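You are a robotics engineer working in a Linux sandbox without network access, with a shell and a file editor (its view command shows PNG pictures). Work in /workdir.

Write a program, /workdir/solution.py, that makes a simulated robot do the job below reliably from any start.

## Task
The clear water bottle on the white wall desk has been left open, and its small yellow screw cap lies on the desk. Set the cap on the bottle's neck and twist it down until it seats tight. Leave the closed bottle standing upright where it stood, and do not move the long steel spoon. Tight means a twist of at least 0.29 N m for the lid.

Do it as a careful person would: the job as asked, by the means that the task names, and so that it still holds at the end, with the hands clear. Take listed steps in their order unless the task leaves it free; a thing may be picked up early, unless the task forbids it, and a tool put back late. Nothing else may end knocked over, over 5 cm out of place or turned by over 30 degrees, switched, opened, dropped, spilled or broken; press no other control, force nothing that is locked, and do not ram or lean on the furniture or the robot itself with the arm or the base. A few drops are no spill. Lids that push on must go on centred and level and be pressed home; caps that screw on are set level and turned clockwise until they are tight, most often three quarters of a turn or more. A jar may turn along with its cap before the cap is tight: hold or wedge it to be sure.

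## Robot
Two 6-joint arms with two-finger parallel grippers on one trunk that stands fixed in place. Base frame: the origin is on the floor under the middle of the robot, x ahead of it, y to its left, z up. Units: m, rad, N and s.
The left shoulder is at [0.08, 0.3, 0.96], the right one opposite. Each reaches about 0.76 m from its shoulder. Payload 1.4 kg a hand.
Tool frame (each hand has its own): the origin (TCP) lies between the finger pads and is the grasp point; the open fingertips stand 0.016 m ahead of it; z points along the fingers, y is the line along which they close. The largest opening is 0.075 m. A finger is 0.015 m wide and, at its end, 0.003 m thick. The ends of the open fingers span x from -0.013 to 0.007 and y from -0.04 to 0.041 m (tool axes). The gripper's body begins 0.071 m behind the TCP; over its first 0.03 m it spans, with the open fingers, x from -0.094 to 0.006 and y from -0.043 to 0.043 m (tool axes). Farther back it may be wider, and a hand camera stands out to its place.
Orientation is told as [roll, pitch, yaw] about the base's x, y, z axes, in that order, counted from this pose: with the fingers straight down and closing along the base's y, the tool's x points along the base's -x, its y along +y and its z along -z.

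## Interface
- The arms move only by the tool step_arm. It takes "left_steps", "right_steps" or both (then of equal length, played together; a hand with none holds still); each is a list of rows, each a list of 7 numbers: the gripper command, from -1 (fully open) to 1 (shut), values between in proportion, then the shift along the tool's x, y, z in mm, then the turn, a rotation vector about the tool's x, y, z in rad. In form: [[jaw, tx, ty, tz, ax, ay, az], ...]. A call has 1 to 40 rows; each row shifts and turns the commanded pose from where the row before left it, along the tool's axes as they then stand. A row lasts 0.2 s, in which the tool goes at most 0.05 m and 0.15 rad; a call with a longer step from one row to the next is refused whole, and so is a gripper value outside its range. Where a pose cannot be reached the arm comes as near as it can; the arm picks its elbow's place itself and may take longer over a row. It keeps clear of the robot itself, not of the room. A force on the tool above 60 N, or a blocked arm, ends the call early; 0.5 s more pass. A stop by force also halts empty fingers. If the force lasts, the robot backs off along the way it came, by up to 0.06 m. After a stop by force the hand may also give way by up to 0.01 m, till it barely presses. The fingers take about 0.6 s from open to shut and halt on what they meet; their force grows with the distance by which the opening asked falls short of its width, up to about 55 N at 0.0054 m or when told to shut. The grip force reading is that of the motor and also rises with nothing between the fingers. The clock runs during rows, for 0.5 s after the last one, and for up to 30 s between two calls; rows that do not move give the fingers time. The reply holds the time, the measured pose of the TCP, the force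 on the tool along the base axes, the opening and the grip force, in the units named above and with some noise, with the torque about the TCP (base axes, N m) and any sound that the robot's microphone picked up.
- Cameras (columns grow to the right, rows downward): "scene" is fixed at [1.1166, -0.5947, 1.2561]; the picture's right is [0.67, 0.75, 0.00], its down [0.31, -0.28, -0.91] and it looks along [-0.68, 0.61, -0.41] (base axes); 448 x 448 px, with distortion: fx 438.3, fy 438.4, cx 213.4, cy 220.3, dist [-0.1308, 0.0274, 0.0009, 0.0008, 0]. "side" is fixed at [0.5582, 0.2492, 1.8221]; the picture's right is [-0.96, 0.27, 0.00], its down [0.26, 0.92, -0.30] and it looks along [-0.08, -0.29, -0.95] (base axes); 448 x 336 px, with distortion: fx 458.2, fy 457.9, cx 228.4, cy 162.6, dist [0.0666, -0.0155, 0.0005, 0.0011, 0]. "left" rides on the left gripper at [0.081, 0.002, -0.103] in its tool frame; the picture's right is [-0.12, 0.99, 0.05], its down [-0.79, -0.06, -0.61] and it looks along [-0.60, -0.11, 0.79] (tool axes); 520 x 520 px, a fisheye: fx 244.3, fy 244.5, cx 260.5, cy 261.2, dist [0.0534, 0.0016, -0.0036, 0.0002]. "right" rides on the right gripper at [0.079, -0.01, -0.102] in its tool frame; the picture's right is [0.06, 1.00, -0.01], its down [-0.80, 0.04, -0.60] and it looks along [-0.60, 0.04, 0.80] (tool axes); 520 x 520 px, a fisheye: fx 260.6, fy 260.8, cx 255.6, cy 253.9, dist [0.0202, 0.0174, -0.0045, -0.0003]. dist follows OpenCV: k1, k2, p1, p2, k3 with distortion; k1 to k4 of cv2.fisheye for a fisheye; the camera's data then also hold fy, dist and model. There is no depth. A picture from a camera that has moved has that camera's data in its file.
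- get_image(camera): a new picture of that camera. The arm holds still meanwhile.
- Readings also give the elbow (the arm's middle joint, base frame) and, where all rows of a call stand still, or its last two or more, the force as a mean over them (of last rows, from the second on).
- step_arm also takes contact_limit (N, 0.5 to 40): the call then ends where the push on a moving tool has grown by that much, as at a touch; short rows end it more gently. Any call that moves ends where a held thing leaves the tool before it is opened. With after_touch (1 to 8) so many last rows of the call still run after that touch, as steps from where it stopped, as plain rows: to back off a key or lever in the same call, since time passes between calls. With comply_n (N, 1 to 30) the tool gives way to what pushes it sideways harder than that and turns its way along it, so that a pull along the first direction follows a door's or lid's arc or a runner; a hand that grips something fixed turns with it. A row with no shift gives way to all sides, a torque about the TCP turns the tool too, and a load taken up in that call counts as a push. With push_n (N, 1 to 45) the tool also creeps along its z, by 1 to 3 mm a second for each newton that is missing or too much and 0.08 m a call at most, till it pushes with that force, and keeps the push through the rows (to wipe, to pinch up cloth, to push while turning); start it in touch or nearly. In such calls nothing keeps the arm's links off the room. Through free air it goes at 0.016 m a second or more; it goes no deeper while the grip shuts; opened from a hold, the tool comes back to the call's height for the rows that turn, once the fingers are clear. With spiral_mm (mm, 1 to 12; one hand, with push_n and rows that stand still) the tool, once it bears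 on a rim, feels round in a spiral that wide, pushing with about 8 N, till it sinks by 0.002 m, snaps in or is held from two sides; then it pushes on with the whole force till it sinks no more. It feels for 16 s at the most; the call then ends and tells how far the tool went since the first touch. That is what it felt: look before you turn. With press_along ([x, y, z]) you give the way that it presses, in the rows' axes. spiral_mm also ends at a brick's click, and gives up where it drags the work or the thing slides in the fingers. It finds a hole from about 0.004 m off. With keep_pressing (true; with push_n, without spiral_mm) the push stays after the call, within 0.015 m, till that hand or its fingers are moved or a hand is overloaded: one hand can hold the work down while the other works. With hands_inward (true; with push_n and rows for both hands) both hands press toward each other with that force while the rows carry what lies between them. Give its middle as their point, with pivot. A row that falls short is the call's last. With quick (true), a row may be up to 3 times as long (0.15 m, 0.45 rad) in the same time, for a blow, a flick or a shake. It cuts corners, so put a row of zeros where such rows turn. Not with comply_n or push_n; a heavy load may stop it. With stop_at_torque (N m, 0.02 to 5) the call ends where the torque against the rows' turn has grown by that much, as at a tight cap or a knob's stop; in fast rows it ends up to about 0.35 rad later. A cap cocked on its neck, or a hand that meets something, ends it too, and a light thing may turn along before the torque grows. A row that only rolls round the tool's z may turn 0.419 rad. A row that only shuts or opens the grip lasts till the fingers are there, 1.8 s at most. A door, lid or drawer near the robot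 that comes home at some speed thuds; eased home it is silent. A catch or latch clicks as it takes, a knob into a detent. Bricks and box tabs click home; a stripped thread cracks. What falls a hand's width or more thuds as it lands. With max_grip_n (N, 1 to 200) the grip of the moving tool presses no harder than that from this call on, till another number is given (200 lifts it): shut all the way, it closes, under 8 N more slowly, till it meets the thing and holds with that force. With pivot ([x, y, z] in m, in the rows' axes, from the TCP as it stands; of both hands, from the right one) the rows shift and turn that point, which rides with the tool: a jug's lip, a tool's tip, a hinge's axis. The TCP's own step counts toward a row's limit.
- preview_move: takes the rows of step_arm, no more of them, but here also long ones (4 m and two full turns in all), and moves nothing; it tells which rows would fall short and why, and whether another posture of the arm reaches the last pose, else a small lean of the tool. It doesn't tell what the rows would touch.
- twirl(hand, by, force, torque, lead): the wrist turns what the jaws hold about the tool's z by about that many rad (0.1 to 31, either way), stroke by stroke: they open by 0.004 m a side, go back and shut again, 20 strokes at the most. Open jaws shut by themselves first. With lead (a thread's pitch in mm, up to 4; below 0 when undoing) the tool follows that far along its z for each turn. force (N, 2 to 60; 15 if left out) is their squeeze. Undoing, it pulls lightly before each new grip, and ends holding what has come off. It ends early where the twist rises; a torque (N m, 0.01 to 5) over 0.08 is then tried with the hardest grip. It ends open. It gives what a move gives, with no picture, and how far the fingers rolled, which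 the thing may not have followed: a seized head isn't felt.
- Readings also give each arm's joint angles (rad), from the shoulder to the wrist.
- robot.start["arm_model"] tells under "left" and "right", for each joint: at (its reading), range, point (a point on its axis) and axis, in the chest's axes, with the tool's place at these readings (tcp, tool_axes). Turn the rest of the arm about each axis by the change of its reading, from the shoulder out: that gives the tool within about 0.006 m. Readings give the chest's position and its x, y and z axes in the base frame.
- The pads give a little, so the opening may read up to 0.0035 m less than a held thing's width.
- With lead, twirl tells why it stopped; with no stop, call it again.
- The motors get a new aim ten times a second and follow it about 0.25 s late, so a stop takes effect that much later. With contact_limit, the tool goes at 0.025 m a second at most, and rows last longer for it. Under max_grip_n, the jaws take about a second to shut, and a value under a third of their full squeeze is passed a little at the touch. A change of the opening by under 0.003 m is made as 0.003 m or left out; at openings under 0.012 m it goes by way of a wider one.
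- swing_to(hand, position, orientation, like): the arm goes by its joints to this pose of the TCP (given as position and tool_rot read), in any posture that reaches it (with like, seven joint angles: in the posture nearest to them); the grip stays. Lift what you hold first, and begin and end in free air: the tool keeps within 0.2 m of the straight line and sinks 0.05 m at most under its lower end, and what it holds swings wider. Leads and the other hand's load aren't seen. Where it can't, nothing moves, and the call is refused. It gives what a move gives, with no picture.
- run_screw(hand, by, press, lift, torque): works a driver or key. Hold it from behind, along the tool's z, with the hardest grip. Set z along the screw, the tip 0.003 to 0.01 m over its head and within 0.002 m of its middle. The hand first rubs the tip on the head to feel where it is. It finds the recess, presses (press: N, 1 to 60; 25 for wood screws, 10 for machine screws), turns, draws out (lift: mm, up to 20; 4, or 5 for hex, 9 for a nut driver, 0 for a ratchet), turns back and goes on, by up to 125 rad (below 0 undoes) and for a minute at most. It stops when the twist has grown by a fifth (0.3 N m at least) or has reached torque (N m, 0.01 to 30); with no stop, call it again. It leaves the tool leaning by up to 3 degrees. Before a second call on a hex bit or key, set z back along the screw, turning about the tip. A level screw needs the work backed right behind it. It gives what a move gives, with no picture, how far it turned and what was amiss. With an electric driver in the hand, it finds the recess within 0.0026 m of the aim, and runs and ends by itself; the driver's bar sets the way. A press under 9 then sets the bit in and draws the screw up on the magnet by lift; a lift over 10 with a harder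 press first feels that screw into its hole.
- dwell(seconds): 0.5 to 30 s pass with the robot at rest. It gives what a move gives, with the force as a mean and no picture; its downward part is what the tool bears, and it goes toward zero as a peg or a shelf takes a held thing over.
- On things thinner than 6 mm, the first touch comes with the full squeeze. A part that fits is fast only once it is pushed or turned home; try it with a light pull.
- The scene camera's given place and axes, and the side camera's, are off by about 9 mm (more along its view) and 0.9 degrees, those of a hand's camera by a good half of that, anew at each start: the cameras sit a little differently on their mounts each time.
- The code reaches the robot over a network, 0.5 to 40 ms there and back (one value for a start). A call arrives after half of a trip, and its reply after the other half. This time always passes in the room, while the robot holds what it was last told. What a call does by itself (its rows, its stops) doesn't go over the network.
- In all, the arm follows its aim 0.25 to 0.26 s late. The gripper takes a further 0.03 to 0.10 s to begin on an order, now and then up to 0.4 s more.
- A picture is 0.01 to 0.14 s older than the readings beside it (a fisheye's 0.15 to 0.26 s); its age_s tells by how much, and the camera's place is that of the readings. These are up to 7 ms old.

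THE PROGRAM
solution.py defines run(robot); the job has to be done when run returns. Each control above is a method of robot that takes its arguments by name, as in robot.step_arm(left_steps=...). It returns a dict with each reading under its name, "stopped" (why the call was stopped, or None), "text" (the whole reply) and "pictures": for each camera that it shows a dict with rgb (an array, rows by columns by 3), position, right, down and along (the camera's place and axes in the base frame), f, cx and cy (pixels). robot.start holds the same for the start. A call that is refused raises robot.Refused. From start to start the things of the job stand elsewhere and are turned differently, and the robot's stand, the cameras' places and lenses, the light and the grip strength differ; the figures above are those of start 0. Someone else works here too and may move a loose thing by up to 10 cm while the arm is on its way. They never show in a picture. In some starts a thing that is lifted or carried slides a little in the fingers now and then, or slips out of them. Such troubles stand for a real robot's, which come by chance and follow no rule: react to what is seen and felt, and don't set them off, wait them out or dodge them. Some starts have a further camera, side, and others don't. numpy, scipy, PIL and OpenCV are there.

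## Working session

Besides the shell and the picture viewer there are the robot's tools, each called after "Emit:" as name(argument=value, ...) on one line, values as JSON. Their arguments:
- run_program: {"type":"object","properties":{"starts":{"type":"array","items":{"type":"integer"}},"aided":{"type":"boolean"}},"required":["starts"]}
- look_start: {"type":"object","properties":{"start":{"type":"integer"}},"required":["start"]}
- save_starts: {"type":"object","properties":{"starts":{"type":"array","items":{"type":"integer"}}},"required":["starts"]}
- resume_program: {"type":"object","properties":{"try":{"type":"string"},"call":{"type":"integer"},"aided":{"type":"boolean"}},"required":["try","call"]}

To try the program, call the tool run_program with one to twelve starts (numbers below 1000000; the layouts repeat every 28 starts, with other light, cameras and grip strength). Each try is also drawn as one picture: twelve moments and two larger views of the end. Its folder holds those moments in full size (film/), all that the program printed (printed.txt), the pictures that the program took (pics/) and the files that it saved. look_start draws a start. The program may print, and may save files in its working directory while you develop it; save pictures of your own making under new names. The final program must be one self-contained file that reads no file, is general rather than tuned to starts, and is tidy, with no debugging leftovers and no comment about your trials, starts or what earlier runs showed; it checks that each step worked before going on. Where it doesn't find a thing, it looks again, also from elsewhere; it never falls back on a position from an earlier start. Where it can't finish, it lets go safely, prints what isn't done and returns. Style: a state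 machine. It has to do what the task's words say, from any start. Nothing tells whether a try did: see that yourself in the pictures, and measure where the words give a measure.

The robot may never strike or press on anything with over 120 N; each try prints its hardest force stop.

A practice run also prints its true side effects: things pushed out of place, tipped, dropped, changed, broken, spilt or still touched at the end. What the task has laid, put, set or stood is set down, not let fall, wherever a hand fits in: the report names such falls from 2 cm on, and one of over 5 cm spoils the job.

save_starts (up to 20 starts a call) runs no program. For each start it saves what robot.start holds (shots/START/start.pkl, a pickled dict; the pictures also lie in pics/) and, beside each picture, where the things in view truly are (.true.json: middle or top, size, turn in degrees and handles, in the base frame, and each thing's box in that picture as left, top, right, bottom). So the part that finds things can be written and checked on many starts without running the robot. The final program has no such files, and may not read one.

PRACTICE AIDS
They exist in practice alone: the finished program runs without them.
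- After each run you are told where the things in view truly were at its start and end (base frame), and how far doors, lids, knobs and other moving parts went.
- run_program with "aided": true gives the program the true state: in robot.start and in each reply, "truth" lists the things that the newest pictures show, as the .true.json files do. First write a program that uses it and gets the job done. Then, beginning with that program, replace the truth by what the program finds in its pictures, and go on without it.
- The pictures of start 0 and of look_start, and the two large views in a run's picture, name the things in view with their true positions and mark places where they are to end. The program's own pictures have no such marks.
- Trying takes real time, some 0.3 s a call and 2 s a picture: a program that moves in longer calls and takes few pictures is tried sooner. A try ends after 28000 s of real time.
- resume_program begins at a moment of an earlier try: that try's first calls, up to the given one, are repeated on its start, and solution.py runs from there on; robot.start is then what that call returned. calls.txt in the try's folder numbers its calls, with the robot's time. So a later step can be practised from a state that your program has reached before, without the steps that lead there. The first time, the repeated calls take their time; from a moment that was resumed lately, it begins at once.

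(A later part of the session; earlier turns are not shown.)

```bash
cd /workdir; cat dev/parts/p0_head.py dev/parts/p1_geom.py dev/parts/p2_link.py dev/parts/p3_camera.py
```

```text
from typing import NamedTuple

import cv2
import numpy as np
from scipy import ndimage
from scipy.spatial.transform import Rotation


# ---------------------------------------------------------------- geometry

X, Y, Z = np.eye(3)
UP = Z
TOOL_DOWN = np.diag([-1.0, 1.0, -1.0])
rad = np.radians


def norm(v):
    return np.linalg.norm(v, axis=-1)


def unit(v):
    v = np.asarray(v, float)
    return v / np.maximum(norm(v), 1e-12)[..., None]


def turn(vector):
    return Rotation.from_rotvec(vector).as_matrix()


def spin(axis, angles):
    return turn(np.multiply.outer(angles, axis))


def turn_of(matrix):
    return Rotation.from_matrix(matrix).as_rotvec()


def tipping(axis):
    """The least rotation that takes the base's z to `axis`."""
    cross = np.cross(UP, axis)
    return turn(unit(cross) * np.arctan2(norm(cross), axis[2]))


def level(heading):
    heading = np.asarray(heading, float)
    return np.stack([np.cos(heading), np.sin(heading), 0 * heading], -1)


def attitude(heading, lean):
    """Tool axes whose fingers close level and lean from straight down toward `heading`."""
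    return spin(Z, heading) @ spin(Y, -lean) @ TOOL_DOWN


class Pose(NamedTuple):
    position: np.ndarray
    axes: np.ndarray

    def place(self, local):
        return self.position + np.asarray(local) @ self.axes.T

    def local(self, point):
        return (np.asarray(point) - self.position) @ self.axes

    def shifted(self, by):
        return Pose(self.position + by, self.axes)

    def turned(self, vector, about):
        rotation = turn(vector)
        return Pose(about + rotation @ (self.position - about), rotation @ self.axes)


def pose_holding(point, local, axes):
    """The pose with these axes that has its own point `local` at `point`."""
    return Pose(point - axes @ np.asarray(local), axes)


def rows_between(start, end, step, swing):
    return max(norm(end.position - start.position) / step, norm(turn_of(end.axes @ start.axes.T)) / swing)


def eased(rows):
    """Shares of a way that takes so many rows at full speed, with a gentle start and end."""
    paces = [0.5] + [1.0] * int(np.ceil(max(rows - 1.4, 0))) + [0.6, 0.3] if rows > 0.5 else [1.0]
    return np.cumsum(paces) / np.sum(paces)


def straight_path(start, end, step=0.02, swing=0.08):
    shift, rotation = end.position - start.position, turn_of(end.axes @ start.axes.T)
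    return [Pose(start.position + shift * t, turn(rotation * t) @ start.axes)
            for t in eased(rows_between(start, end, step, swing))]


# -------------------------------------------------------------- kinematics

class Linkage:
    """Closed-form kinematics of one arm.

    A posture is: the heading of the arm's plane, the bends of shoulder, elbow
    and wrist in that plane (upward), the wrist's yaw and the hand's roll.
    """

    def __init__(self, model, chest):
        point, axis = np.array(model["point"]) + chest, np.array(model["axis"])
        at, limits = np.array(model["at"]), np.array(model["range"])
        axes = Rotation.from_matrix(np.array(model["tool_axes"]).T).as_matrix()
        wrist = point[6] + axis[6] * ((point[5] - point[6]) @ axis[6])
        links = np.diff([point[1], point[3], point[4], wrist], axis=0)
        self.base = np.array([*point[0, :2], point[1, 2]])
        self.offset = norm(point[1] - self.base)
        self.lengths = norm(links)
        self.wrist = (wrist - model["tcp"] - chest) @ axes
        rises = np.arctan2(links[:, 2], links @ np.cross(axis[1], UP))
        bends = -np.diff([0.0, *rises])
        self.bend_limits = limits[[1, 3, 4]] + (bends - at[[1, 3, 4]])[:, None]
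        self.yaw_limit = np.ptp(limits[5]) / 2
        self.roll_limit = np.ptp(limits[6]) / 2

    def bearing(self, point):
        return np.arctan2(point[1] - self.base[1], point[0] - self.base[0])

    def distance(self, point):
        return norm((point - self.base)[..., :2])

    def solve(self, pose):
        """The posture for a pose, and the angle it has to spare (below 0: out of reach)."""
        wrist = pose.place(self.wrist)
        heading = self.bearing(wrist)
        out, across = level(heading), level(heading + np.pi / 2)
        finger = pose.axes[:, 2]
        yaw = np.arcsin(np.clip(finger @ across, -1, 1))
        third = np.arctan2(finger[2], finger @ out)
        side = np.cos(yaw) * across - np.sin(yaw) * (np.cos(third) * out + np.sin(third) * UP)
        roll = np.arctan2(-side @ pose.axes[:, 0], side @ pose.axes[:, 1])
        upper, fore, link = self.lengths
        r = self.distance(wrist) - self.offset - link * np.cos(third)
        z = wrist[2] - self.base[2] - link * np.sin(third)
        stretch = (r * r + z * z - upper ** 2 - fore ** 2) / (2 * upper * fore)
        bend = np.arccos(np.clip(stretch, -1, 1))
        first = np.arctan2(z, r) + np.arctan2(fore * np.sin(bend), upper + fore * np.cos(bend))
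        bends = np.array([-first, bend, first - bend - third])
        spare = min((bends - self.bend_limits[:, 0]).min(), (self.bend_limits[:, 1] - bends).min(),
                    self.yaw_limit - abs(yaw), self.roll_limit - abs(roll), 4 * (1 - stretch))
        return np.array([heading, *-bends, yaw, roll]), spare

    def frames(self, postures):
        """The places of elbow, pitch joint and TCP, and the tool's axes."""
        heading, bends, yaw, roll = postures[:, 0], postures[:, 1:4], postures[:, 4], postures[:, 5]
        out, rises = level(heading)[:, None], np.cumsum(bends, 1)[..., None]
        links = self.lengths[:, None] * (np.cos(rises) * out + np.sin(rises) * UP)
        elbow, pitch, wrist = np.moveaxis(self.base + self.offset * out + np.cumsum(links, 1), 1, 0)
        axes = attitude(heading, bends.sum(1) + np.pi / 2) @ spin(X, -yaw) @ spin(Z, -roll)
        return elbow, pitch, wrist - axes @ self.wrist, axes

    def pose(self, posture):
        _, _, position, axes = self.frames(posture[None])
        return Pose(position[0], axes[0])

    def slopes(self, posture, local=(0, 0, 0)):
        """How far each joint moves the hand's point `local`, per rad."""
        _, _, positions, axes = self.frames(posture + 1e-4 * np.eye(7, 6))
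        places = positions + axes @ local
        return (places[:6] - places[6]) * 1e4

    def limited(self, posture):
        bends = np.clip(-posture[1:4], *self.bend_limits.T)
        return np.array([posture[0], *-bends, *posture[4:]])

    def allows(self, postures):
        """Whether postures keep off the joints' ends, with the elbow up."""
        bends = -postures[..., 1:4]
        inside = (bends > self.bend_limits[:, 0]) & (bends < self.bend_limits[:, 1])
        return (inside.all(-1) & (bends[..., 1] > 0.1) & (np.abs(postures[..., 4]) < 0.8 * self.yaw_limit)
                & (np.abs(postures[..., 5]) < self.roll_limit))


# ---------------------------------------------------------------- pictures

class Picture:
    """A picture with its camera."""

    def __init__(self, data):
        self.rgb = np.asarray(data["rgb"], np.float32)
        self.position = np.array(data["position"], float)
        self.axes = Rotation.from_matrix(np.array([data["right"], data["down"], data["along"]]).T).as_matrix()
        self.focal = np.array([data["f"], data.get("fy", data["f"])])
        self.middle = np.array([data["cx"], data["cy"]])
        self.fisheye = data.get("model") == "fisheye"
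        self.dist = np.array(data.get("dist", np.zeros(5)), float)
        red, green, blue = np.moveaxis(self.rgb, -1, 0)
        self.grey = (red + green + blue) / 3
        self.yellow = (red + green) / 2 - blue
        self.tint = 150 * self.yellow / (self.grey + 60)        # yellowness that shade changes little
        self.green = green - (red + blue) / 2

    def project(self, points):
        x, y, z = np.moveaxis((np.asarray(points) - self.position) @ self.axes, -1, 0)
        k = self.dist
        if self.fisheye:
            off = np.hypot(x, y) + 1e-12
            angle = np.arctan2(off, z)
            gain = angle * np.polyval([*k[3::-1], 1], np.minimum(angle, 1.5) ** 2) / off
            flat = x * gain, y * gain
        else:
            x, y = x / np.maximum(z, 1e-3), y / np.maximum(z, 1e-3)
            rr = np.minimum(x * x + y * y, 2.0)
            gain = np.polyval([k[4], k[1], k[0], 1], rr)
            flat = (x * gain + 2 * k[2] * x * y + k[3] * (rr + 2 * x * x),
                    y * gain + 2 * k[3] * x * y + k[2] * (rr + 2 * y * y))
        return np.stack(flat, -1) * self.focal + self.middle

    def rays(self, pixels):
        flat = ((np.asarray(pixels, float) - self.middle) / self.focal).reshape(-1, 1, 2)
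        undistort = cv2.fisheye.undistortPoints if self.fisheye else cv2.undistortPoints
        flat = undistort(flat, np.eye(3), self.dist).reshape(np.shape(pixels))
        return unit(np.concatenate([flat, np.ones_like(flat[..., :1])], -1)) @ self.axes.T

    def shows(self, pixels, border=2):
        inside = np.all((pixels > border) & (pixels < np.array(self.grey.shape[::-1]) - 1 - border), -1)
        return inside & (norm((pixels - self.middle) / self.focal) < 1.12)

    def scale(self, point):
        """Pixels per metre at a point."""
        return self.focal[0] / norm(point - self.position)

    def contour(self, points, tangents, inside):
        """Pixels of contour points and the normals there, which point away from `inside`."""
        pixels = self.project(points)
        normals = unit(self.project(points + 1e-4 * tangents) - pixels)[..., ::-1] * [1, -1]
        flip = np.sum(normals * (pixels - self.project(inside)), -1) < 0
        return pixels, np.where(flip[..., None], -normals, normals)


def sample(image, pixels):
    if image.ndim == 3:
        return np.stack([sample(channel, pixels) for channel in np.moveaxis(image, -1, 0)], -1)
    return ndimage.map_coordinates(image, [pixels[..., 1], pixels[..., 0]], order=1, mode="nearest")


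def blur(image, sigma):
    return cv2.GaussianBlur(image, (0, 0), sigma)


class Puck(NamedTuple):
    """A short cylinder whose outline can be seen up to `arc` to either side of its front."""
    radius: float
    height: float
    rounding: float = 0.0
    arc: float = np.pi

    def outline(self, eye, middle, axis):
        """Points of the outline and their tangents."""
        sight = eye - middle
        front = unit(sight - axis * (sight @ axis))
        around = lambda angle: np.cos(angle) * front + np.sin(angle) * np.cross(axis, front)
        outward = around(np.linspace(-self.arc, self.arc, 61)[:, None])
        points, tangents = [], []
        for end, bevel in ((-1, 0.0), (1, self.rounding)):
            seen = outward[(outward @ sight > self.radius) != (end * (sight @ axis) > self.height / 2)]
            edge = (self.radius - bevel) * seen + end * (self.height / 2 - bevel) * axis
            away = unit(np.cross(np.cross(axis, seen), sight - edge))
            points.append(edge + bevel * away * np.sign(np.sum(away * edge, -1))[:, None])
            tangents.append(np.cross(axis, seen))
        graze = np.arccos(min(self.radius / (sight @ front), 1.0))
        rises = np.linspace(-0.35 * self.height, 0.35 * self.height - self.rounding / 2, 6)[:, None]
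        for angle in (-graze, graze):
            points.append(self.radius * around(angle) + rises * axis)
            tangents.append(np.tile(axis, (len(rises), 1)))
        return middle + np.concatenate(points), np.concatenate(tangents)


class Fit(NamedTuple):
    point: np.ndarray
    axis: np.ndarray
    share: float        # of the outline that lies on an edge
    contrast: float     # how fast the picture falls across those edges, per pixel


def seek_puck(picture, image, puck, guess, axis, radius, depths):
    """Where, within `radius` pixels of a guess, a puck fits best: a start for fit_puck."""
    sight = guess - picture.position
    right = unit(np.cross(sight, picture.axes[:, 1]))
    across = np.stack([right, unit(np.cross(sight, right))]) / picture.scale(guess)
    steps = np.arange(-radius, radius + 0.1, max(1.0, radius / 20))
    grid = np.stack(np.meshgrid(steps, steps), -1).reshape(-1, 2)
    best = -np.inf, guess
    for depth in depths:
        middle = picture.position + sight * depth
        pixels, normals = picture.contour(*puck.outline(picture.position, middle, axis), middle)
        middles = middle + depth * grid @ across
        probes = pixels + (picture.project(middles) - picture.project(middle))[:, None]
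        fall = sample(image, probes - 1.2 * normals) - sample(image, probes + 1.2 * normals)
        scores = np.tanh(fall / 40).mean(1)
        best = max(best, (scores.max(), middles[scores.argmax()]), key=lambda pair: pair[0])
    return best[1]


def fit_puck(picture, image, puck, guess, axis, reaches, tilt=1e-4, depth=0.02):
    """Moves a puck until `image` falls across its outline. `tilt` and `depth` tell how freely.

    A colour image falls where it goes from the colour inside to that outside.
    """
    point, given = np.array(guess, float), axis
    ray = unit(point - picture.position)
    stiffness = np.diag(np.array([0.02, 0.02, 0.02, tilt, tilt]) ** -2.0)
    stiffness[:3, :3] += np.outer(ray, ray) / depth ** 2
    for reach in reaches:
        points, tangents = puck.outline(picture.position, point, axis)
        pixels, normals = picture.contour(points, tangents, point)
        steps = np.arange(-reach, reach + 0.01, 0.25)
        probes, across = pixels[:, None] + steps[:, None] * normals[:, None], 0.75 * normals[:, None]
        fall = (sample(image, probes - across) - sample(image, probes + across)) / 1.5
        if image.ndim == 3:
            change = unit(sample(image, pixels - 2.5 * normals) - sample(image, pixels + 2.5 * normals))
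            fall = np.sum(fall * change[:, None], -1)
        fall = ndimage.gaussian_filter1d(fall, 1.5, axis=1, mode="nearest")
        best = np.argmax(fall * np.exp(-0.5 * (steps / reach) ** 2), axis=1)
        contrast = fall[np.arange(len(best)), best]
        peak = np.maximum(fall - 0.8 * contrast[:, None], 0) * (np.abs(steps - steps[best, None]) <= 1) + 1e-9
        offsets = (peak @ steps) / peak.sum(1)
        usable = picture.shows(pixels) & (contrast > 3)
        if usable.sum() < 8:
            return Fit(point, axis, 0.0, 0.0)
        hinges = tipping(axis).T[:2]
        motions = [*np.eye(3), *(np.cross(hinge, points - point) for hinge in hinges)]
        slopes = np.stack([np.sum((picture.project(points + 1e-4 * motion) - pixels) * normals, -1) * 1e4
                           for motion in motions], -1)
        trust = usable * np.minimum(contrast / np.median(contrast[usable]), 1)
        pull = stiffness @ [0, 0, 0, *(hinges @ np.cross(axis, given))]
        change = np.zeros(5)
        for spread in np.array([1.0, 0.5, 0.25, 0.25]) * reach:
            weighted = slopes.T * trust / (1 + ((offsets - slopes @ change) / spread) ** 2) ** 2
            change = np.linalg.solve(weighted @ slopes + stiffness, weighted @ offsets + pull)
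        point, axis = point + change[:3], turn(change[3:] @ hinges) @ axis
    good = usable & (np.abs(offsets - slopes @ change) < 0.8)
    return Fit(point, axis, good.mean(), np.median(contrast[good]) if good.any() else 0.0)


def crossing(origins, directions):
    """The point nearest to some lines."""
    across = [np.eye(3) - np.outer(ray, ray) for ray in unit(directions)]
    return np.linalg.solve(sum(across), sum(part @ origin for part, origin in zip(across, origins)))


# an open finger's outline as the hand's camera sees it: slanted edge, tip and back (tool axes)
FINGER_OUTLINE = np.array([[-0.0355, 0.038, -0.022], [-0.0086, 0.038, 0.016], [0.005, 0.038, 0.016],
                           [0.005, 0.0402, 0.016], [0.005, 0.0443, -0.008], [0.005, 0.057, -0.04]])


def mount_error(picture, tool):
    """How far the hand's camera sits from where it is said to be (tool axes), told by the open fingers."""
    points, tangents = [], []
    for corners in (FINGER_OUTLINE, FINGER_OUTLINE * [1, -1, 1]):
        for a, b, count in zip(corners, corners[1:], (14, 4, 3, 9, 7)):
            points += [a + (b - a) * (i + 0.5) / count for i in range(count)]
            tangents += [unit(b - a)] * count
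    points = tool.place(points)
    normals = picture.contour(points, np.array(tangents) @ tool.axes.T, tool.position)[1]
    image = np.sqrt(blur(picture.rgb, 0.7) + 4)
    dx, dy = cv2.Sobel(image, cv2.CV_32F, 1, 0), cv2.Sobel(image, cv2.CV_32F, 0, 1)
    products = np.stack([dx * dx, 2 * dx * dy, dy * dy]).mean(-1) / ((dx * dx + dy * dy).mean(-1) + 1e-6) ** 0.75
    weights = normals[:, 0] ** 2, normals[:, 0] * normals[:, 1], normals[:, 1] ** 2
    best = np.zeros(3)
    for reach, count in ((0.014, 29), (0.0012, 9), (0.0004, 7)):
        steps = np.linspace(-reach, reach, count)
        shifts = best + np.stack(np.meshgrid(steps, steps, steps), -1).reshape(-1, 3)
        pixels = picture.project(points - (shifts @ tool.axes.T)[:, None])
        best = shifts[np.argmax(sum(sample(image, pixels) @ weight for image, weight in zip(products, weights)))]
    return best
```

```bash
cd /workdir; cat dev/parts/p4_arm.py dev/parts/p5_things.py
```

```text
# -------------------------------------------------------------------- arms

OPENING = 0.075
HEADING, SHOULDER, ELBOW, PITCH = range(4)
# about how far friction lets each joint trail, when it falls and when it rises
TRAIL = rad([[-0.15, -0.68, -0.3, -0.4, -0.2, -0.25], [0.15, 0.55, 0.5, 0.3, 0.2, 0.22]])
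STIFFNESS = np.array([80, 80, 80, 10, 10, 14])      # N m per rad
# balls that cover fingers, gripper, wrist and camera: x, y, z (tool axes) and radius
HAND_BALLS = np.array([[-0.003, 0.04, 0.004, 0.014], [-0.003, -0.04, 0.004, 0.014],
                       [-0.015, 0.046, -0.03, 0.022], [-0.015, -0.046, -0.03, 0.022],
                       [-0.035, 0.055, -0.072, 0.034], [-0.035, -0.055, -0.072, 0.034],
                       [-0.044, 0, -0.095, 0.052], [-0.044, 0, -0.166, 0.042], [-0.1, 0, -0.17, 0.042],
                       [0.03, 0, -0.115, 0.018], [0.082, 0, -0.105, 0.024]])
FOREARM = np.linspace(0, 1, 5)
BALL_RADII = np.array([*HAND_BALLS[:, 3], *np.full(len(FOREARM), 0.05)])
CLEARANCE = 0.02


class Trouble(Exception):
    """A step did not work out."""


class Room(NamedTuple):
    """What an arm keeps off: balls, and a floor."""
    middles: np.ndarray
    radii: np.ndarray
    floor: float

    def clearance(self, balls):
        gaps = (norm(balls[..., None, :] - self.middles) - self.radii).min(-1)
        return (np.minimum(gaps, balls[..., 2] - self.floor) - BALL_RADII).min(-1)


class Arm:
    """One arm with its camera.

    Its commands lead each joint by what friction and load make it trail, and its
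    poses are the readings turned by `skew`, so that upright things are seen upright.
    """

    def __init__(self, robot, name):
        self.robot, self.name = robot, name
        self.link = Linkage(robot.start["arm_model"][name], np.array(robot.start["chest position"]))
        self.side = np.sign(self.link.base[1])
        self.skew = np.eye(3)
        self.read(robot.start)
        self.command = self.reading
        self.jaw, self.load = -1.0, 0.0
        self.leads = TRAIL.copy()
        picture = Picture(robot.start["pictures"][name])
        self.camera = Pose(self.reading.local(picture.position), self.reading.axes.T @ picture.axes)
        self.mounts = [mount_error(picture, self.reading)]

    def read(self, reply):
        value = lambda key: np.array(reply[f"{self.name}_{key}"], float)
        axes = Rotation.from_euler("xyz", value("tool_rot")).as_matrix() @ TOOL_DOWN
        self.reading = Pose(value("position"), axes)
        self.force, self.moment = value("contact_force"), value("moment")
        self.width = float(value("width"))

    @property
    def pose(self):
        return Pose(self.reading.position, self.skew @ self.reading.axes)

    @property
    def lens(self):
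        """Where the camera truly sits in the hand."""
        return self.camera.position + np.median(self.mounts, axis=0)

    @property
    def posture(self):
        return self.link.solve(self.reading)[0]

    @property
    def aim(self):
        """The commanded posture."""
        return self.link.solve(self.command)[0]

    def sag(self, posture):
        """How far each joint gives under a newton in the fingers."""
        return self.link.slopes(posture)[:, 2] / STIFFNESS

    def solve(self, pose):
        return self.link.solve(Pose(pose.position, self.skew.T @ pose.axes))

    def reaches(self, *poses):
        return all(self.solve(pose)[1] > 0.12 for pose in poses)

    def balls(self, postures):
        elbow, pitch, position, axes = self.link.frames(np.reshape(postures, (-1, 6)))
        hand = position[:, None] + HAND_BALLS[:, :3] @ (self.skew @ axes).transpose(0, 2, 1)
        forearm = pitch[:, None] + FOREARM[:, None] * (elbow - pitch)[:, None]
        return np.concatenate([hand, forearm], 1).reshape(*np.shape(postures)[:-1], -1, 3)

    def look(self):
        """A picture of the hand's camera, which also tells where the tool has come to."""
        picture = Picture(self.robot.get_image(camera=self.name)["pictures"][self.name])
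        self.reading = pose_holding(picture.position, self.camera.position, picture.axes @ self.camera.axes.T)
        if len(self.mounts) < 3 and self.jaw == -1:
            self.mounts.append(mount_error(picture, self.reading))
        picture.position = self.pose.place(self.lens)
        picture.axes = self.skew @ picture.axes
        return picture

    def level_by(self, axis):
        """Takes an axis in the last picture for upright. Gives what becomes of that picture's points."""
        rotation, about = tipping(axis).T, self.reading.position
        self.skew = rotation @ self.skew
        return lambda point: about + rotation @ (point - about)

    def send(self, commands, rest=0, **options):
        """Runs through commanded poses, a row for each, and rests for some rows."""
        poses = [self.command, *commands]
        rows = [[self.jaw, *(1000 * a.local(b.position)).tolist(), *turn_of(a.axes.T @ b.axes).tolist()]
                for a, b in zip(poses, poses[1:])]
        rows += [[self.jaw, 0, 0, 0, 0, 0, 0]] * rest
        for first in range(0, len(rows), 40):
            try:
                reply = self.robot.step_arm(**{f"{self.name}_steps": rows[first:first + 40]}, **options)
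            except self.robot.Refused as refusal:
                raise Trouble(f"a move of the {self.name} arm was refused: {refusal}")
            self.read(reply)
            if reply["stopped"] or "out of reach" in reply["text"]:
                self.anchor(reply)
                raise Trouble(f"the {self.name} arm was stopped: {reply['stopped'] or 'out of reach'}")
            self.command = poses[min(first + 40, len(commands))]

    def anchor(self, reply):
        """After a stop the commanded pose is unknown: this sets it to where the hand has come."""
        self.command, self.load = self.reading, 0.0
        position, orientation, like = (reply[f"{self.name}_{key}"] for key in ("position", "tool_rot", "joint angles"))
        try:
            self.read(self.robot.swing_to(hand=self.name, position=position, orientation=orientation, like=like))
        except self.robot.Refused:
            pass

    def ramp(self, aim, rows=3, rest=1):
        start, aim = self.aim, self.link.limited(aim)
        self.send([self.link.pose(start + share * (aim - start)) for share in eased(rows)], rest)

    def drive(self, postures, rest=2, free=True):
        """Takes the joints along a way. After a move through free air it learns how far they trail."""
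        joints, reached, aim = np.arange(6), self.posture, self.aim
        moved, rising, commands = np.zeros(6, bool), np.zeros(6, int), []
        for posture in postures:
            moving = np.abs(posture - reached) > rad(0.05)
            rising = np.where(moving, posture > reached, rising)
            reached = np.where(moving, posture, reached)
            aim = np.where(moving, posture + self.leads[rising, joints] + self.load * self.sag(posture), aim)
            moved |= moving
            commands.append(self.link.pose(self.link.limited(aim)))
        self.send(commands, rest)
        if free:
            self.leads[rising, joints] += 0.3 * moved * (reached - self.posture)
            self.leads = np.clip(self.leads, TRAIL - rad(0.5), TRAIL + rad(0.5))

    def follow(self, path, **options):
        postures, spares = zip(*map(self.solve, path))
        if min(spares) < -0.03:
            raise Trouble(f"the {self.name} arm cannot reach {path[-1].position.round(2)}")
        self.drive(postures, **options)

    def move(self, target, step=0.012, **options):
        self.follow(straight_path(self.pose, target, step), **options)

    def nudge(self, local, shift, joints, weights=(1, 1, 1), tries=10):
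        """Shifts the hand's point `local` a little, by few joints. They stick and slip, so it tries repeatedly."""
        goal, middle = self.pose.place(local) + shift, self.leads.mean(0)
        for _ in range(tries):
            posture, change = self.posture, np.zeros(6)
            slopes = self.link.slopes(posture, local) * weights
            miss = (goal - self.pose.place(local)) * weights
            change[joints] = np.linalg.lstsq(slopes[joints].T, miss, rcond=0.05)[0]
            moving = norm(slopes) * np.abs(change) > 0.0005
            if not moving.any():
                break
            lead = self.aim - posture
            lead = np.where(moving & ((lead - middle) * change < 0), middle, lead)
            self.ramp(posture + lead + moving * change, max(2, norm(miss) / 0.004))
        D('      nudge', _, mm(goal - self.pose.place(local)))  #D

    def swing(self, target, room):
        """Goes by the joints, which stays within reach, and round what is in the way."""
        start, (end, spare) = self.posture, self.solve(target)
        if spare < 0:
            raise Trouble(f"the {self.name} arm cannot reach {target.position.round(2)}")
        bulges = np.random.default_rng(0).normal(size=(400, 6)) * np.linspace(0, 0.6, 400)[:, None]
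        shares = np.linspace(0, 1, 25)[:, None]
        ways = start + shares * (end - start) + np.sin(np.pi * shares) * bulges[:, None]
        balls = self.balls(ways)
        gaps, lengths = room.clearance(balls), norm(np.diff(balls, axis=1)).max(-1)
        wanted = np.minimum(0.06, np.minimum(gaps[0, 0] + 0.3 * shares, gaps[0, -1] + 0.3 * (1 - shares)))[:, 0]
        costs = lengths.sum(1) + 20 * np.maximum(wanted - gaps, 0).max(1)
        usable = gaps.min(1) > min(CLEARANCE, gaps[0, 0], gaps[0, -1]) - 0.005
        usable &= self.link.allows(ways[:, 4:-2]).all(1)
        if not usable.any():
            raise Trouble(f"the {self.name} arm finds no clear way to {target.position.round(2)}")
        best = np.argmin(np.where(usable, costs, np.inf))
        rows = np.cumsum([0, *np.maximum(lengths[best] / 0.025, np.abs(np.diff(ways[best], axis=0)).sum(1) / 0.11)])
        shares = np.interp(eased(rows[-1]) * rows[-1], rows, shares[:, 0])[:, None]
        self.drive(start + shares * (end - start) + np.sin(np.pi * shares) * bulges[best])

    def bear(self, load):
        """Takes up so many newtons of weight."""
        self.ramp(self.aim + (load - self.load) * self.sag(self.posture), 4, rest=2)
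        self.load = load

    def relax(self):
        """Stops pressing on what the hand touches."""
        self.ramp(self.posture + self.leads.mean(0), 1)
        self.load = 0.0

    def back_off(self, distance, rise=0.0):
        """Draws the hand back along its fingers, as far as it can up to that distance."""
        for share in (1.0, 0.6, 0.3):
            target = self.pose.shifted(share * (rise * UP - distance * self.pose.axes[:, 2]))
            if self.solve(target)[1] > 0.02:
                return self.move(target)

    def open(self, width=OPENING):
        self.jaw = 1 - 2 * width / OPENING
        self.send([], rest=3)

    def shut(self, force):
        self.jaw = 1.0
        self.send([], rest=2, max_grip_n=force)

    def holds(self, width):
        return self.jaw == 1 and abs(self.width - width) < 0.14 * width


# ------------------------------------------------------- the bottle and cap

CAP = Puck(0.0155, 0.013, rounding=0.003)
RING = Puck(0.016, 0.0045, arc=rad(115))    # the yellow band left on the neck
CLOSURE = Puck(0.0157, 0.0192, rounding=0.003)      # that band together with the cap on it
NECK_RADIUS, WATER_RADIUS, BODY_RADIUS = 0.013, 0.031, 0.032
# heights along the bottle, from the middle of the ring
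MOUTH, WATER, LABEL_TOP, LABEL_FOOT, FOOT = 0.013, -0.070, -0.090, -0.140, -0.1985
ON_RIM, SET_ON, SCREWED_ON = MOUTH + CAP.height / 2, 0.0132, 0.011      # of the cap's middle
TOPS = {False: (RING, 0.0), True: (CLOSURE, 0.0073)}      # the yellow part of an open and a capped bottle
DEPTHS = 0.85, 0.92, 1.0, 1.08, 1.16


def yellowness(picture, puck, middle):
    """The usual tint within a puck's outline."""
    rim = puck.outline(picture.position, middle, UP)[0] - middle
    return np.median(sample(picture.tint, picture.project(middle + np.linspace(0.2, 0.8, 4)[:, None, None] * rim)))


def fit_cap(picture, guess, axis=UP, radius=25):
    start = seek_puck(picture, picture.tint, CAP, guess, axis, radius, DEPTHS if radius > 10 else (1.0,))
    rough = fit_puck(picture, picture.tint, CAP, start, axis, (4, 3))
    return fit_puck(picture, picture.rgb, CAP, rough.point, axis, (3, 2, 2), tilt=rad(8))


def fit_top(picture, guess, capped, reach):
    """The ring of an open or capped bottle, within `reach` of a guess."""
    puck, height = TOPS[capped]
    start = seek_puck(picture, picture.yellow, puck, guess + height * UP, UP, reach * picture.scale(guess), DEPTHS)
    top = fit_puck(picture, picture.yellow, puck, start, UP, (3, 3, 2, 2))
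    return top._replace(point=top.point - height * UP)


def fit_ring(picture, guess, cap, radius):
    """The ring under a cap. Close under it only its lower edge shows, which doesn't tell how far it is."""
    pixels, normals = picture.contour(*CAP.outline(picture.position, cap.point, cap.axis), cap.point)
    hull = cv2.convexHull(np.rint(pixels + 1.5 * normals).astype(np.int32))
    image = cv2.fillConvexPoly(picture.yellow.copy(), hull, 0)
    if cap.point[2] - guess[2] < MOUTH + 0.009:
        puck, depths, depth = RING._replace(arc=rad(80)), (1.0,), 1e-5
    else:
        puck, depths, depth = RING, DEPTHS, 0.02
    start = seek_puck(picture, image, RING, guess, UP, radius, depths)
    return fit_puck(picture, image, puck, start, UP, (3, 3, 2, 2), depth=depth)


def label_match(picture, rings, axis, tilts):
    """For each place of the ring and tilt of the bottle: how well label and water match, up to 1."""
    sight = picture.position - rings.mean(0)
    front = unit(sight - axis * (sight @ axis))
    side = np.cross(axis, front)
    graze = np.arccos(min(BODY_RADIUS / (sight @ front), 0.9))
    rotations = turn(tilts).transpose(0, 2, 1)

    def fall(image, points, tangents, inside):
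        points, tangents, inside = (np.atleast_2d(v) @ rotations for v in (points, tangents, inside))
        pixels, normals = picture.contour(rings[:, None] + points, tangents, rings[:, None] + inside)
        return picture.shows(pixels) * (sample(image, pixels - normals) - sample(image, pixels + normals))

    def circle(height, radius, arc, inward):
        angles = np.linspace(-arc, arc, 15)[:, None]
        outward = np.cos(angles) * front + np.sin(angles) * side
        points = radius * outward + height * axis
        return points, np.cross(axis, outward), points + 0.005 * inward * axis if inward else height * axis

    spine = np.tile(np.linspace(LABEL_TOP, LABEL_FOOT, 8), 2)[:, None] * axis
    flank = BODY_RADIUS * (np.cos(graze) * front + np.repeat([[-1], [1]], 8, 0) * np.sin(graze) * side)
    marks = [fall(picture.grey, *circle(LABEL_TOP, BODY_RADIUS, 0.9 * graze, -1)) / 40,
             fall(picture.green, *circle(LABEL_FOOT, BODY_RADIUS, 0.9 * graze, 1)) / 12,
             np.abs(fall(picture.grey, spine + flank, np.tile(axis, (16, 1)), spine)) / 40]
    if sight @ axis > WATER + 0.05:
        marks.append(-fall(picture.grey, *circle(WATER, WATER_RADIUS, 1.2 * graze, 0)) / 40)
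    return np.mean([np.tanh(mark).mean(1) for mark in marks], axis=0)


class Bottle(NamedTuple):
    ring: np.ndarray
    axis: np.ndarray
    match: float = 0.0
    capped: bool = False

    def at(self, height):
        return self.ring + height * self.axis


def fit_label(picture, ring, axis=UP, span=rad(9)):
    """The bottle that hangs on a ring seen at about this place."""
    ray, distance = unit(ring - picture.position), norm(ring - picture.position)
    doubt = distance ** 2 * (0.06 if ray @ axis < -0.2 else 0.25)
    toward = unit(np.cross(ray, axis))
    directions = np.stack([toward, np.cross(axis, toward)])
    depth, tilt, reach = 0.0, np.zeros(3), np.array([span, span, 2.4 * doubt])
    for counts in np.array([[9, 9, 3], [3, 3, 2], [2, 2, 2], [2, 2, 2]]):
        grid = np.stack(np.meshgrid(*(np.linspace(-1, 1, 2 * n + 1) for n in counts)), -1).reshape(-1, 3) * reach
        tilts, depths = tilt + grid[:, :2] @ directions, depth + grid[:, 2]
        match = label_match(picture, ring + depths[:, None] * ray, axis, tilts)
        best = np.argmax(match - 0.02 * (depths / doubt) ** 2 - 0.05 * (norm(tilts) / rad(9)) ** 2)
        tilt, depth, reach = tilts[best], depths[best], 1.2 * reach / counts
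    return Bottle(ring + depth * ray, turn(tilt) @ axis, match[best])


def fit_body(picture, bottle, span=0.012):
    """The bottle by its label alone, for when the ring is hidden or near."""
    middle = (LABEL_TOP + LABEL_FOOT) / 2
    ray = unit(bottle.at(middle) - picture.position)
    side = unit(np.cross(ray, bottle.axis))
    down, ahead = np.cross(ray, side), np.cross(bottle.axis, side)
    state, reach = np.zeros(5), np.array([span, span, span, rad(4), rad(4)])
    for counts in np.array([[8, 8, 2, 1, 0], [2, 2, 2, 2, 0], [2, 2, 2, 1, 1], [1, 1, 1, 1, 1], [1, 1, 1, 1, 1]]):
        steps = (np.arange(-n, n + 1) / max(n, 1) for n in counts)
        states = state + np.stack(np.meshgrid(*steps), -1).reshape(-1, 5) * reach
        tilts = states[:, 3:] @ [ahead, side]
        rings = bottle.at(middle) + states[:, :3] @ [side, down, ray] - middle * (turn(tilts) @ bottle.axis)
        match = label_match(picture, rings, bottle.axis, tilts)
        best = np.argmax(match - 0.01 * np.sum((states / [span, span, span, rad(4), rad(2)]) ** 2, -1))
        state, reach = states[best], np.where(counts > 0, reach / np.maximum(counts, 1.7), reach)
    return Bottle(rings[best], turn(tilts[best]) @ bottle.axis, match[best])
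```

```bash
cd /workdir; cat dev/parts/p6_find.py dev/parts/p7_plan.py
```

```text
# ------------------------------------------------------------ finding things

WORKING_HEIGHTS = 0.8, 1.1      # where the arms can work on a neck
CELL = 0.005
CELLS = np.stack(np.meshgrid(*[np.arange(-70, 71) * CELL] * 2, [0.0], indexing="ij"), -1)[:, :, 0]


def yellow_rays(picture, count):
    """Toward the spots that stand out most in yellow."""
    tint = picture.yellow / (blur(picture.grey, 1.5) + 60)
    lift = np.max([blur(tint, size) - blur(tint, 2.5 * size) for size in (1.5, 3, 6, 12)], axis=0)
    rows, columns = np.nonzero((lift == ndimage.maximum_filter(lift, 9)) & (lift > 0.03))
    pixels = np.stack([columns, rows], -1)[np.argsort(-lift[rows, columns])].astype(float)
    pixels = pixels[picture.shows(pixels)][:count]
    return picture.rays(pixels) if len(pixels) else []


def fit_bottle(picture, guess, reach=0.02):
    """The bottle, open or capped, whose ring lies within `reach` of a guess."""
    top = fit_top(picture, guess, True, reach)
    capped = bool(top.share * yellowness(picture, CLOSURE, top.point + TOPS[True][1] * UP) > 45)
    puck, height = TOPS[capped]
    bottle = fit_label(picture, (top if capped else fit_top(picture, guess, False, reach)).point)
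    top = fit_puck(picture, picture.yellow, puck, bottle.at(height), bottle.axis, (2, 2), depth=0.001)
    bottle = fit_label(picture, top.point - height * bottle.axis)
    return bottle._replace(match=bottle.match * min(1.0, top.share / 0.8), capped=capped)


def find_bottle(picture):
    """The bottle anywhere in a picture, or None."""
    steps = np.linspace(-rad(8), rad(8), 7)
    tilts = np.array([[a, b, 0] for a in steps for b in steps])
    guesses = []
    for ray in yellow_rays(picture, 18):
        rings = picture.position + np.geomspace(0.1, 0.9, 45)[:, None] * ray
        rings = np.repeat(rings[(rings[:, 2] > WORKING_HEIGHTS[0]) & (rings[:, 2] < WORKING_HEIGHTS[1])], len(tilts), 0)
        if len(rings):
            match = label_match(picture, rings, UP, np.resize(tilts, rings.shape))
            guesses.append((match.max(), rings[match.argmax()]))
    guesses.sort(key=lambda guess: -guess[0])
    bottles = [fit_bottle(picture, ring) for _, ring in guesses[:5]]
    return max((bottle for bottle in bottles if bottle.match > 0.5), key=lambda bottle: bottle.match, default=None)


def find_cap(picture, bottle):
    """The middle of the cap, which lies on the desk beside the bottle, or None."""
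    foot, axis = bottle.at(FOOT), bottle.axis
    best, found = 0.0, None
    for ray in yellow_rays(picture, 8):
        distance = ((foot - picture.position) @ axis + CAP.height / 2) / min(ray @ axis, -1e-3)
        guess = picture.position + distance * ray
        if distance > 0 and norm(guess - foot) < 0.5 and norm(np.cross(bottle.ring - guess, ray)) > 0.025:
            cap = fit_cap(picture, guess, axis, 12)
            fits = abs(np.log(norm(cap.point - picture.position) / distance)) < 0.2
            inside = yellowness(picture, CAP, cap.point)
            if fits and cap.share > 0.7 and inside > 55 and cap.share * inside > best:
                ray = unit(cap.point - picture.position)
                best, found = cap.share * inside, picture.position + distance * ray
    return found


def bare_desk(picture, bottle, cap):
    """Which of the CELLS round the bottle's foot show bare desk."""
    foot = bottle.at(FOOT)
    points = foot + CELLS @ tipping(bottle.axis).T
    pixels = picture.project(points)
    colours = sample(np.log(blur(picture.rgb, 1.2) + 20), pixels)
    changes = norm(np.concatenate(np.gradient(colours, axis=(0, 1)), -1))
    spine = picture.project(bottle.at(np.linspace(FOOT, MOUTH, 20)[:, None]))
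    hidden = norm(pixels[:, :, None] - spine).min(-1) < 1.2 * BODY_RADIUS * picture.scale(bottle.at(LABEL_TOP))
    plain = ndimage.binary_opening(picture.shows(pixels) & ~hidden & (changes < 0.08), iterations=3)
    patches = ndimage.label(plain)[0]
    beside = np.bincount(patches[plain & (norm(CELLS) < 0.08)], minlength=1)
    bare = np.isin(patches, np.flatnonzero(beside > 30)) | (norm(CELLS) < 0.05)
    return bare if cap is None else bare | (norm(points - cap) < 0.045)


# ----------------------------------------------------------------- planning

CAP_LEANS = rad([38, 34, 42, 30, 26, 45, 48])
STANDOFF = 0.09                             # where the hand waits before the cap
NECK_GRIP, NECK_HEIGHT = np.array([-0.002, 0, 0.008]), 0.004
HOLD_LEAN, HOLD_HEIGHT = rad(76), -0.108
WATCH_LEAN, WATCH_GAP = rad(66), 0.125
LIFT = 0.016
BOTTLE_HEIGHTS = np.linspace(FOOT, 0.015, 15)
BOTTLE_RADII = np.interp(BOTTLE_HEIGHTS, [WATER, -0.01], [BODY_RADIUS + 0.002, RING.radius + 0.002])


def cap_grip(lean, above=0.002):
    """The place of the cap's middle in the hand when the fingertips end so far above its lower rim."""
    return np.array([0.005, 0, 0.016]) + attitude(0, lean).T @ [0.001, 0, CAP.height / 2 - above]


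def room_round(ring):
    return Room(ring + BOTTLE_HEIGHTS[:, None] * UP, BOTTLE_RADII, ring[2] + FOOT)


def headings(near, far, ring):
    """The turning hand's headings beside the holding one: at a stroke's start, when it seats, at the end."""
    return np.sort(far.link.bearing(ring) - near.side * rad([58, 88, 112]))[::-1]


def workable(near, far, ring, lean):
    """Whether one hand can hold a bottle that stands here and the other turn its cap."""
    first, middle, last = headings(near, far, ring)
    bearing = far.link.bearing(ring)
    beyond = ring + 0.006 * level(near.link.bearing(ring))
    turning = [pose_holding(beyond + height * UP, cap_grip(lean) + gap * Z, attitude(heading, lean))
               for heading, height, gap in ((last, 0.018, 0), (first, 0.018, 0), (middle, 0.04, 0),
                                            (middle, 0.04, 0.05))]
    holding = Pose(ring + HOLD_HEIGHT * UP + 0.018 * level(bearing), attitude(bearing, HOLD_LEAN))
    return far.reaches(holding) and near.reaches(*turning)


def cap_approaches(arm, cap, leans=CAP_LEANS):
    """Headings and leans with which the arm gets to the cap, the handiest first, and the room that they take."""
    for swerve in rad([0, -12, 12, -24, 24, -36, 36, -48, 48]):
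        for lean in leans:
            heading = arm.link.bearing(cap) + swerve
            poses = [pose_holding(cap, cap_grip(lean) + gap * Z, attitude(heading, lean))
                     for gap in np.linspace(0, STANDOFF, 4)]
            camera_clear = poses[0].place(arm.lens)[2] > cap[2] + 0.016
            if camera_clear and arm.reaches(*poses, poses[0].shifted(0.008 * level(arm.link.bearing(cap)))):
                yield heading, lean, arm.balls([arm.solve(pose)[0] for pose in poses])


def free_radius(bare):
    """For each of the CELLS: how far round it the desk is bare."""
    return ndimage.distance_transform_edt(np.pad(ndimage.binary_closing(bare, iterations=2), 1))[1:-1, 1:-1] * CELL


def plan_work(near, far, ring, cap, bare):
    """The nearest place for the bottle that lets the work be done, and the heading and lean for the cap.

    `cap` is None where it is on the neck already.
    """
    approaches = [(None, lean, None) for lean in CAP_LEANS] if cap is None else list(cap_approaches(near, cap))
    free = free_radius(bare)
    offsets = CELLS[::2, ::2][((free > 0.065) & (norm(CELLS) > 0.03))[::2, ::2]]
    for offset in [np.zeros(3), *offsets[np.argsort(norm(offsets))]]:
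        way, slack = np.linspace(0, 1, 20)[:, None] * offset, 0.015 * offset.any()
        if slack and ndimage.map_coordinates(free, (way - CELLS[0, 0])[:, :2].T / CELL, order=0).min() < 0.02:
            continue
        if cap is not None:
            to_cap = norm((ring + way - cap)[:, :2])
            if to_cap.min() < min(0.065, to_cap[0]):
                continue
        room, leans = room_round(ring + offset)._replace(floor=0.0), {}
        for heading, lean, balls in approaches:
            if balls is None or room.clearance(balls).min() > CLEARANCE + slack:
                if lean not in leans:
                    leans[lean] = workable(near, far, ring + offset + slack * X, lean)
                if leans[lean]:
                    return ring + offset, heading, lean
    raise Trouble("there is no place where both hands can work on the bottle")


def plan_rest(arm, ring, cap, bare, lean):
    """The bare spot nearest to where the cap lay at which the arm can lay it down, and the heading for that."""
    spots = ring * [1, 1, 0] + cap * UP + CELLS[::3, ::3][(free_radius(bare) > 0.04)[::3, ::3]]
    room = room_round(ring)._replace(floor=0.0)
    for spot in spots[np.argsort(norm(spots - cap))]:
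        for heading, _, balls in cap_approaches(arm, spot, [lean]):
            if room.clearance(balls).min() > CLEARANCE:
                return spot, heading
    raise Trouble("there is no place to lay the cap down")


def least_lean(arm, poses_at, least):
    """The smallest lean with which the arm reaches all of `poses_at(lean)`."""
    for lean in np.arange(least, rad(80), rad(2)):
        if arm.reaches(*poses_at(lean)):
            return lean
    raise Trouble(f"the bottle is out of the {arm.name} arm's reach")
```

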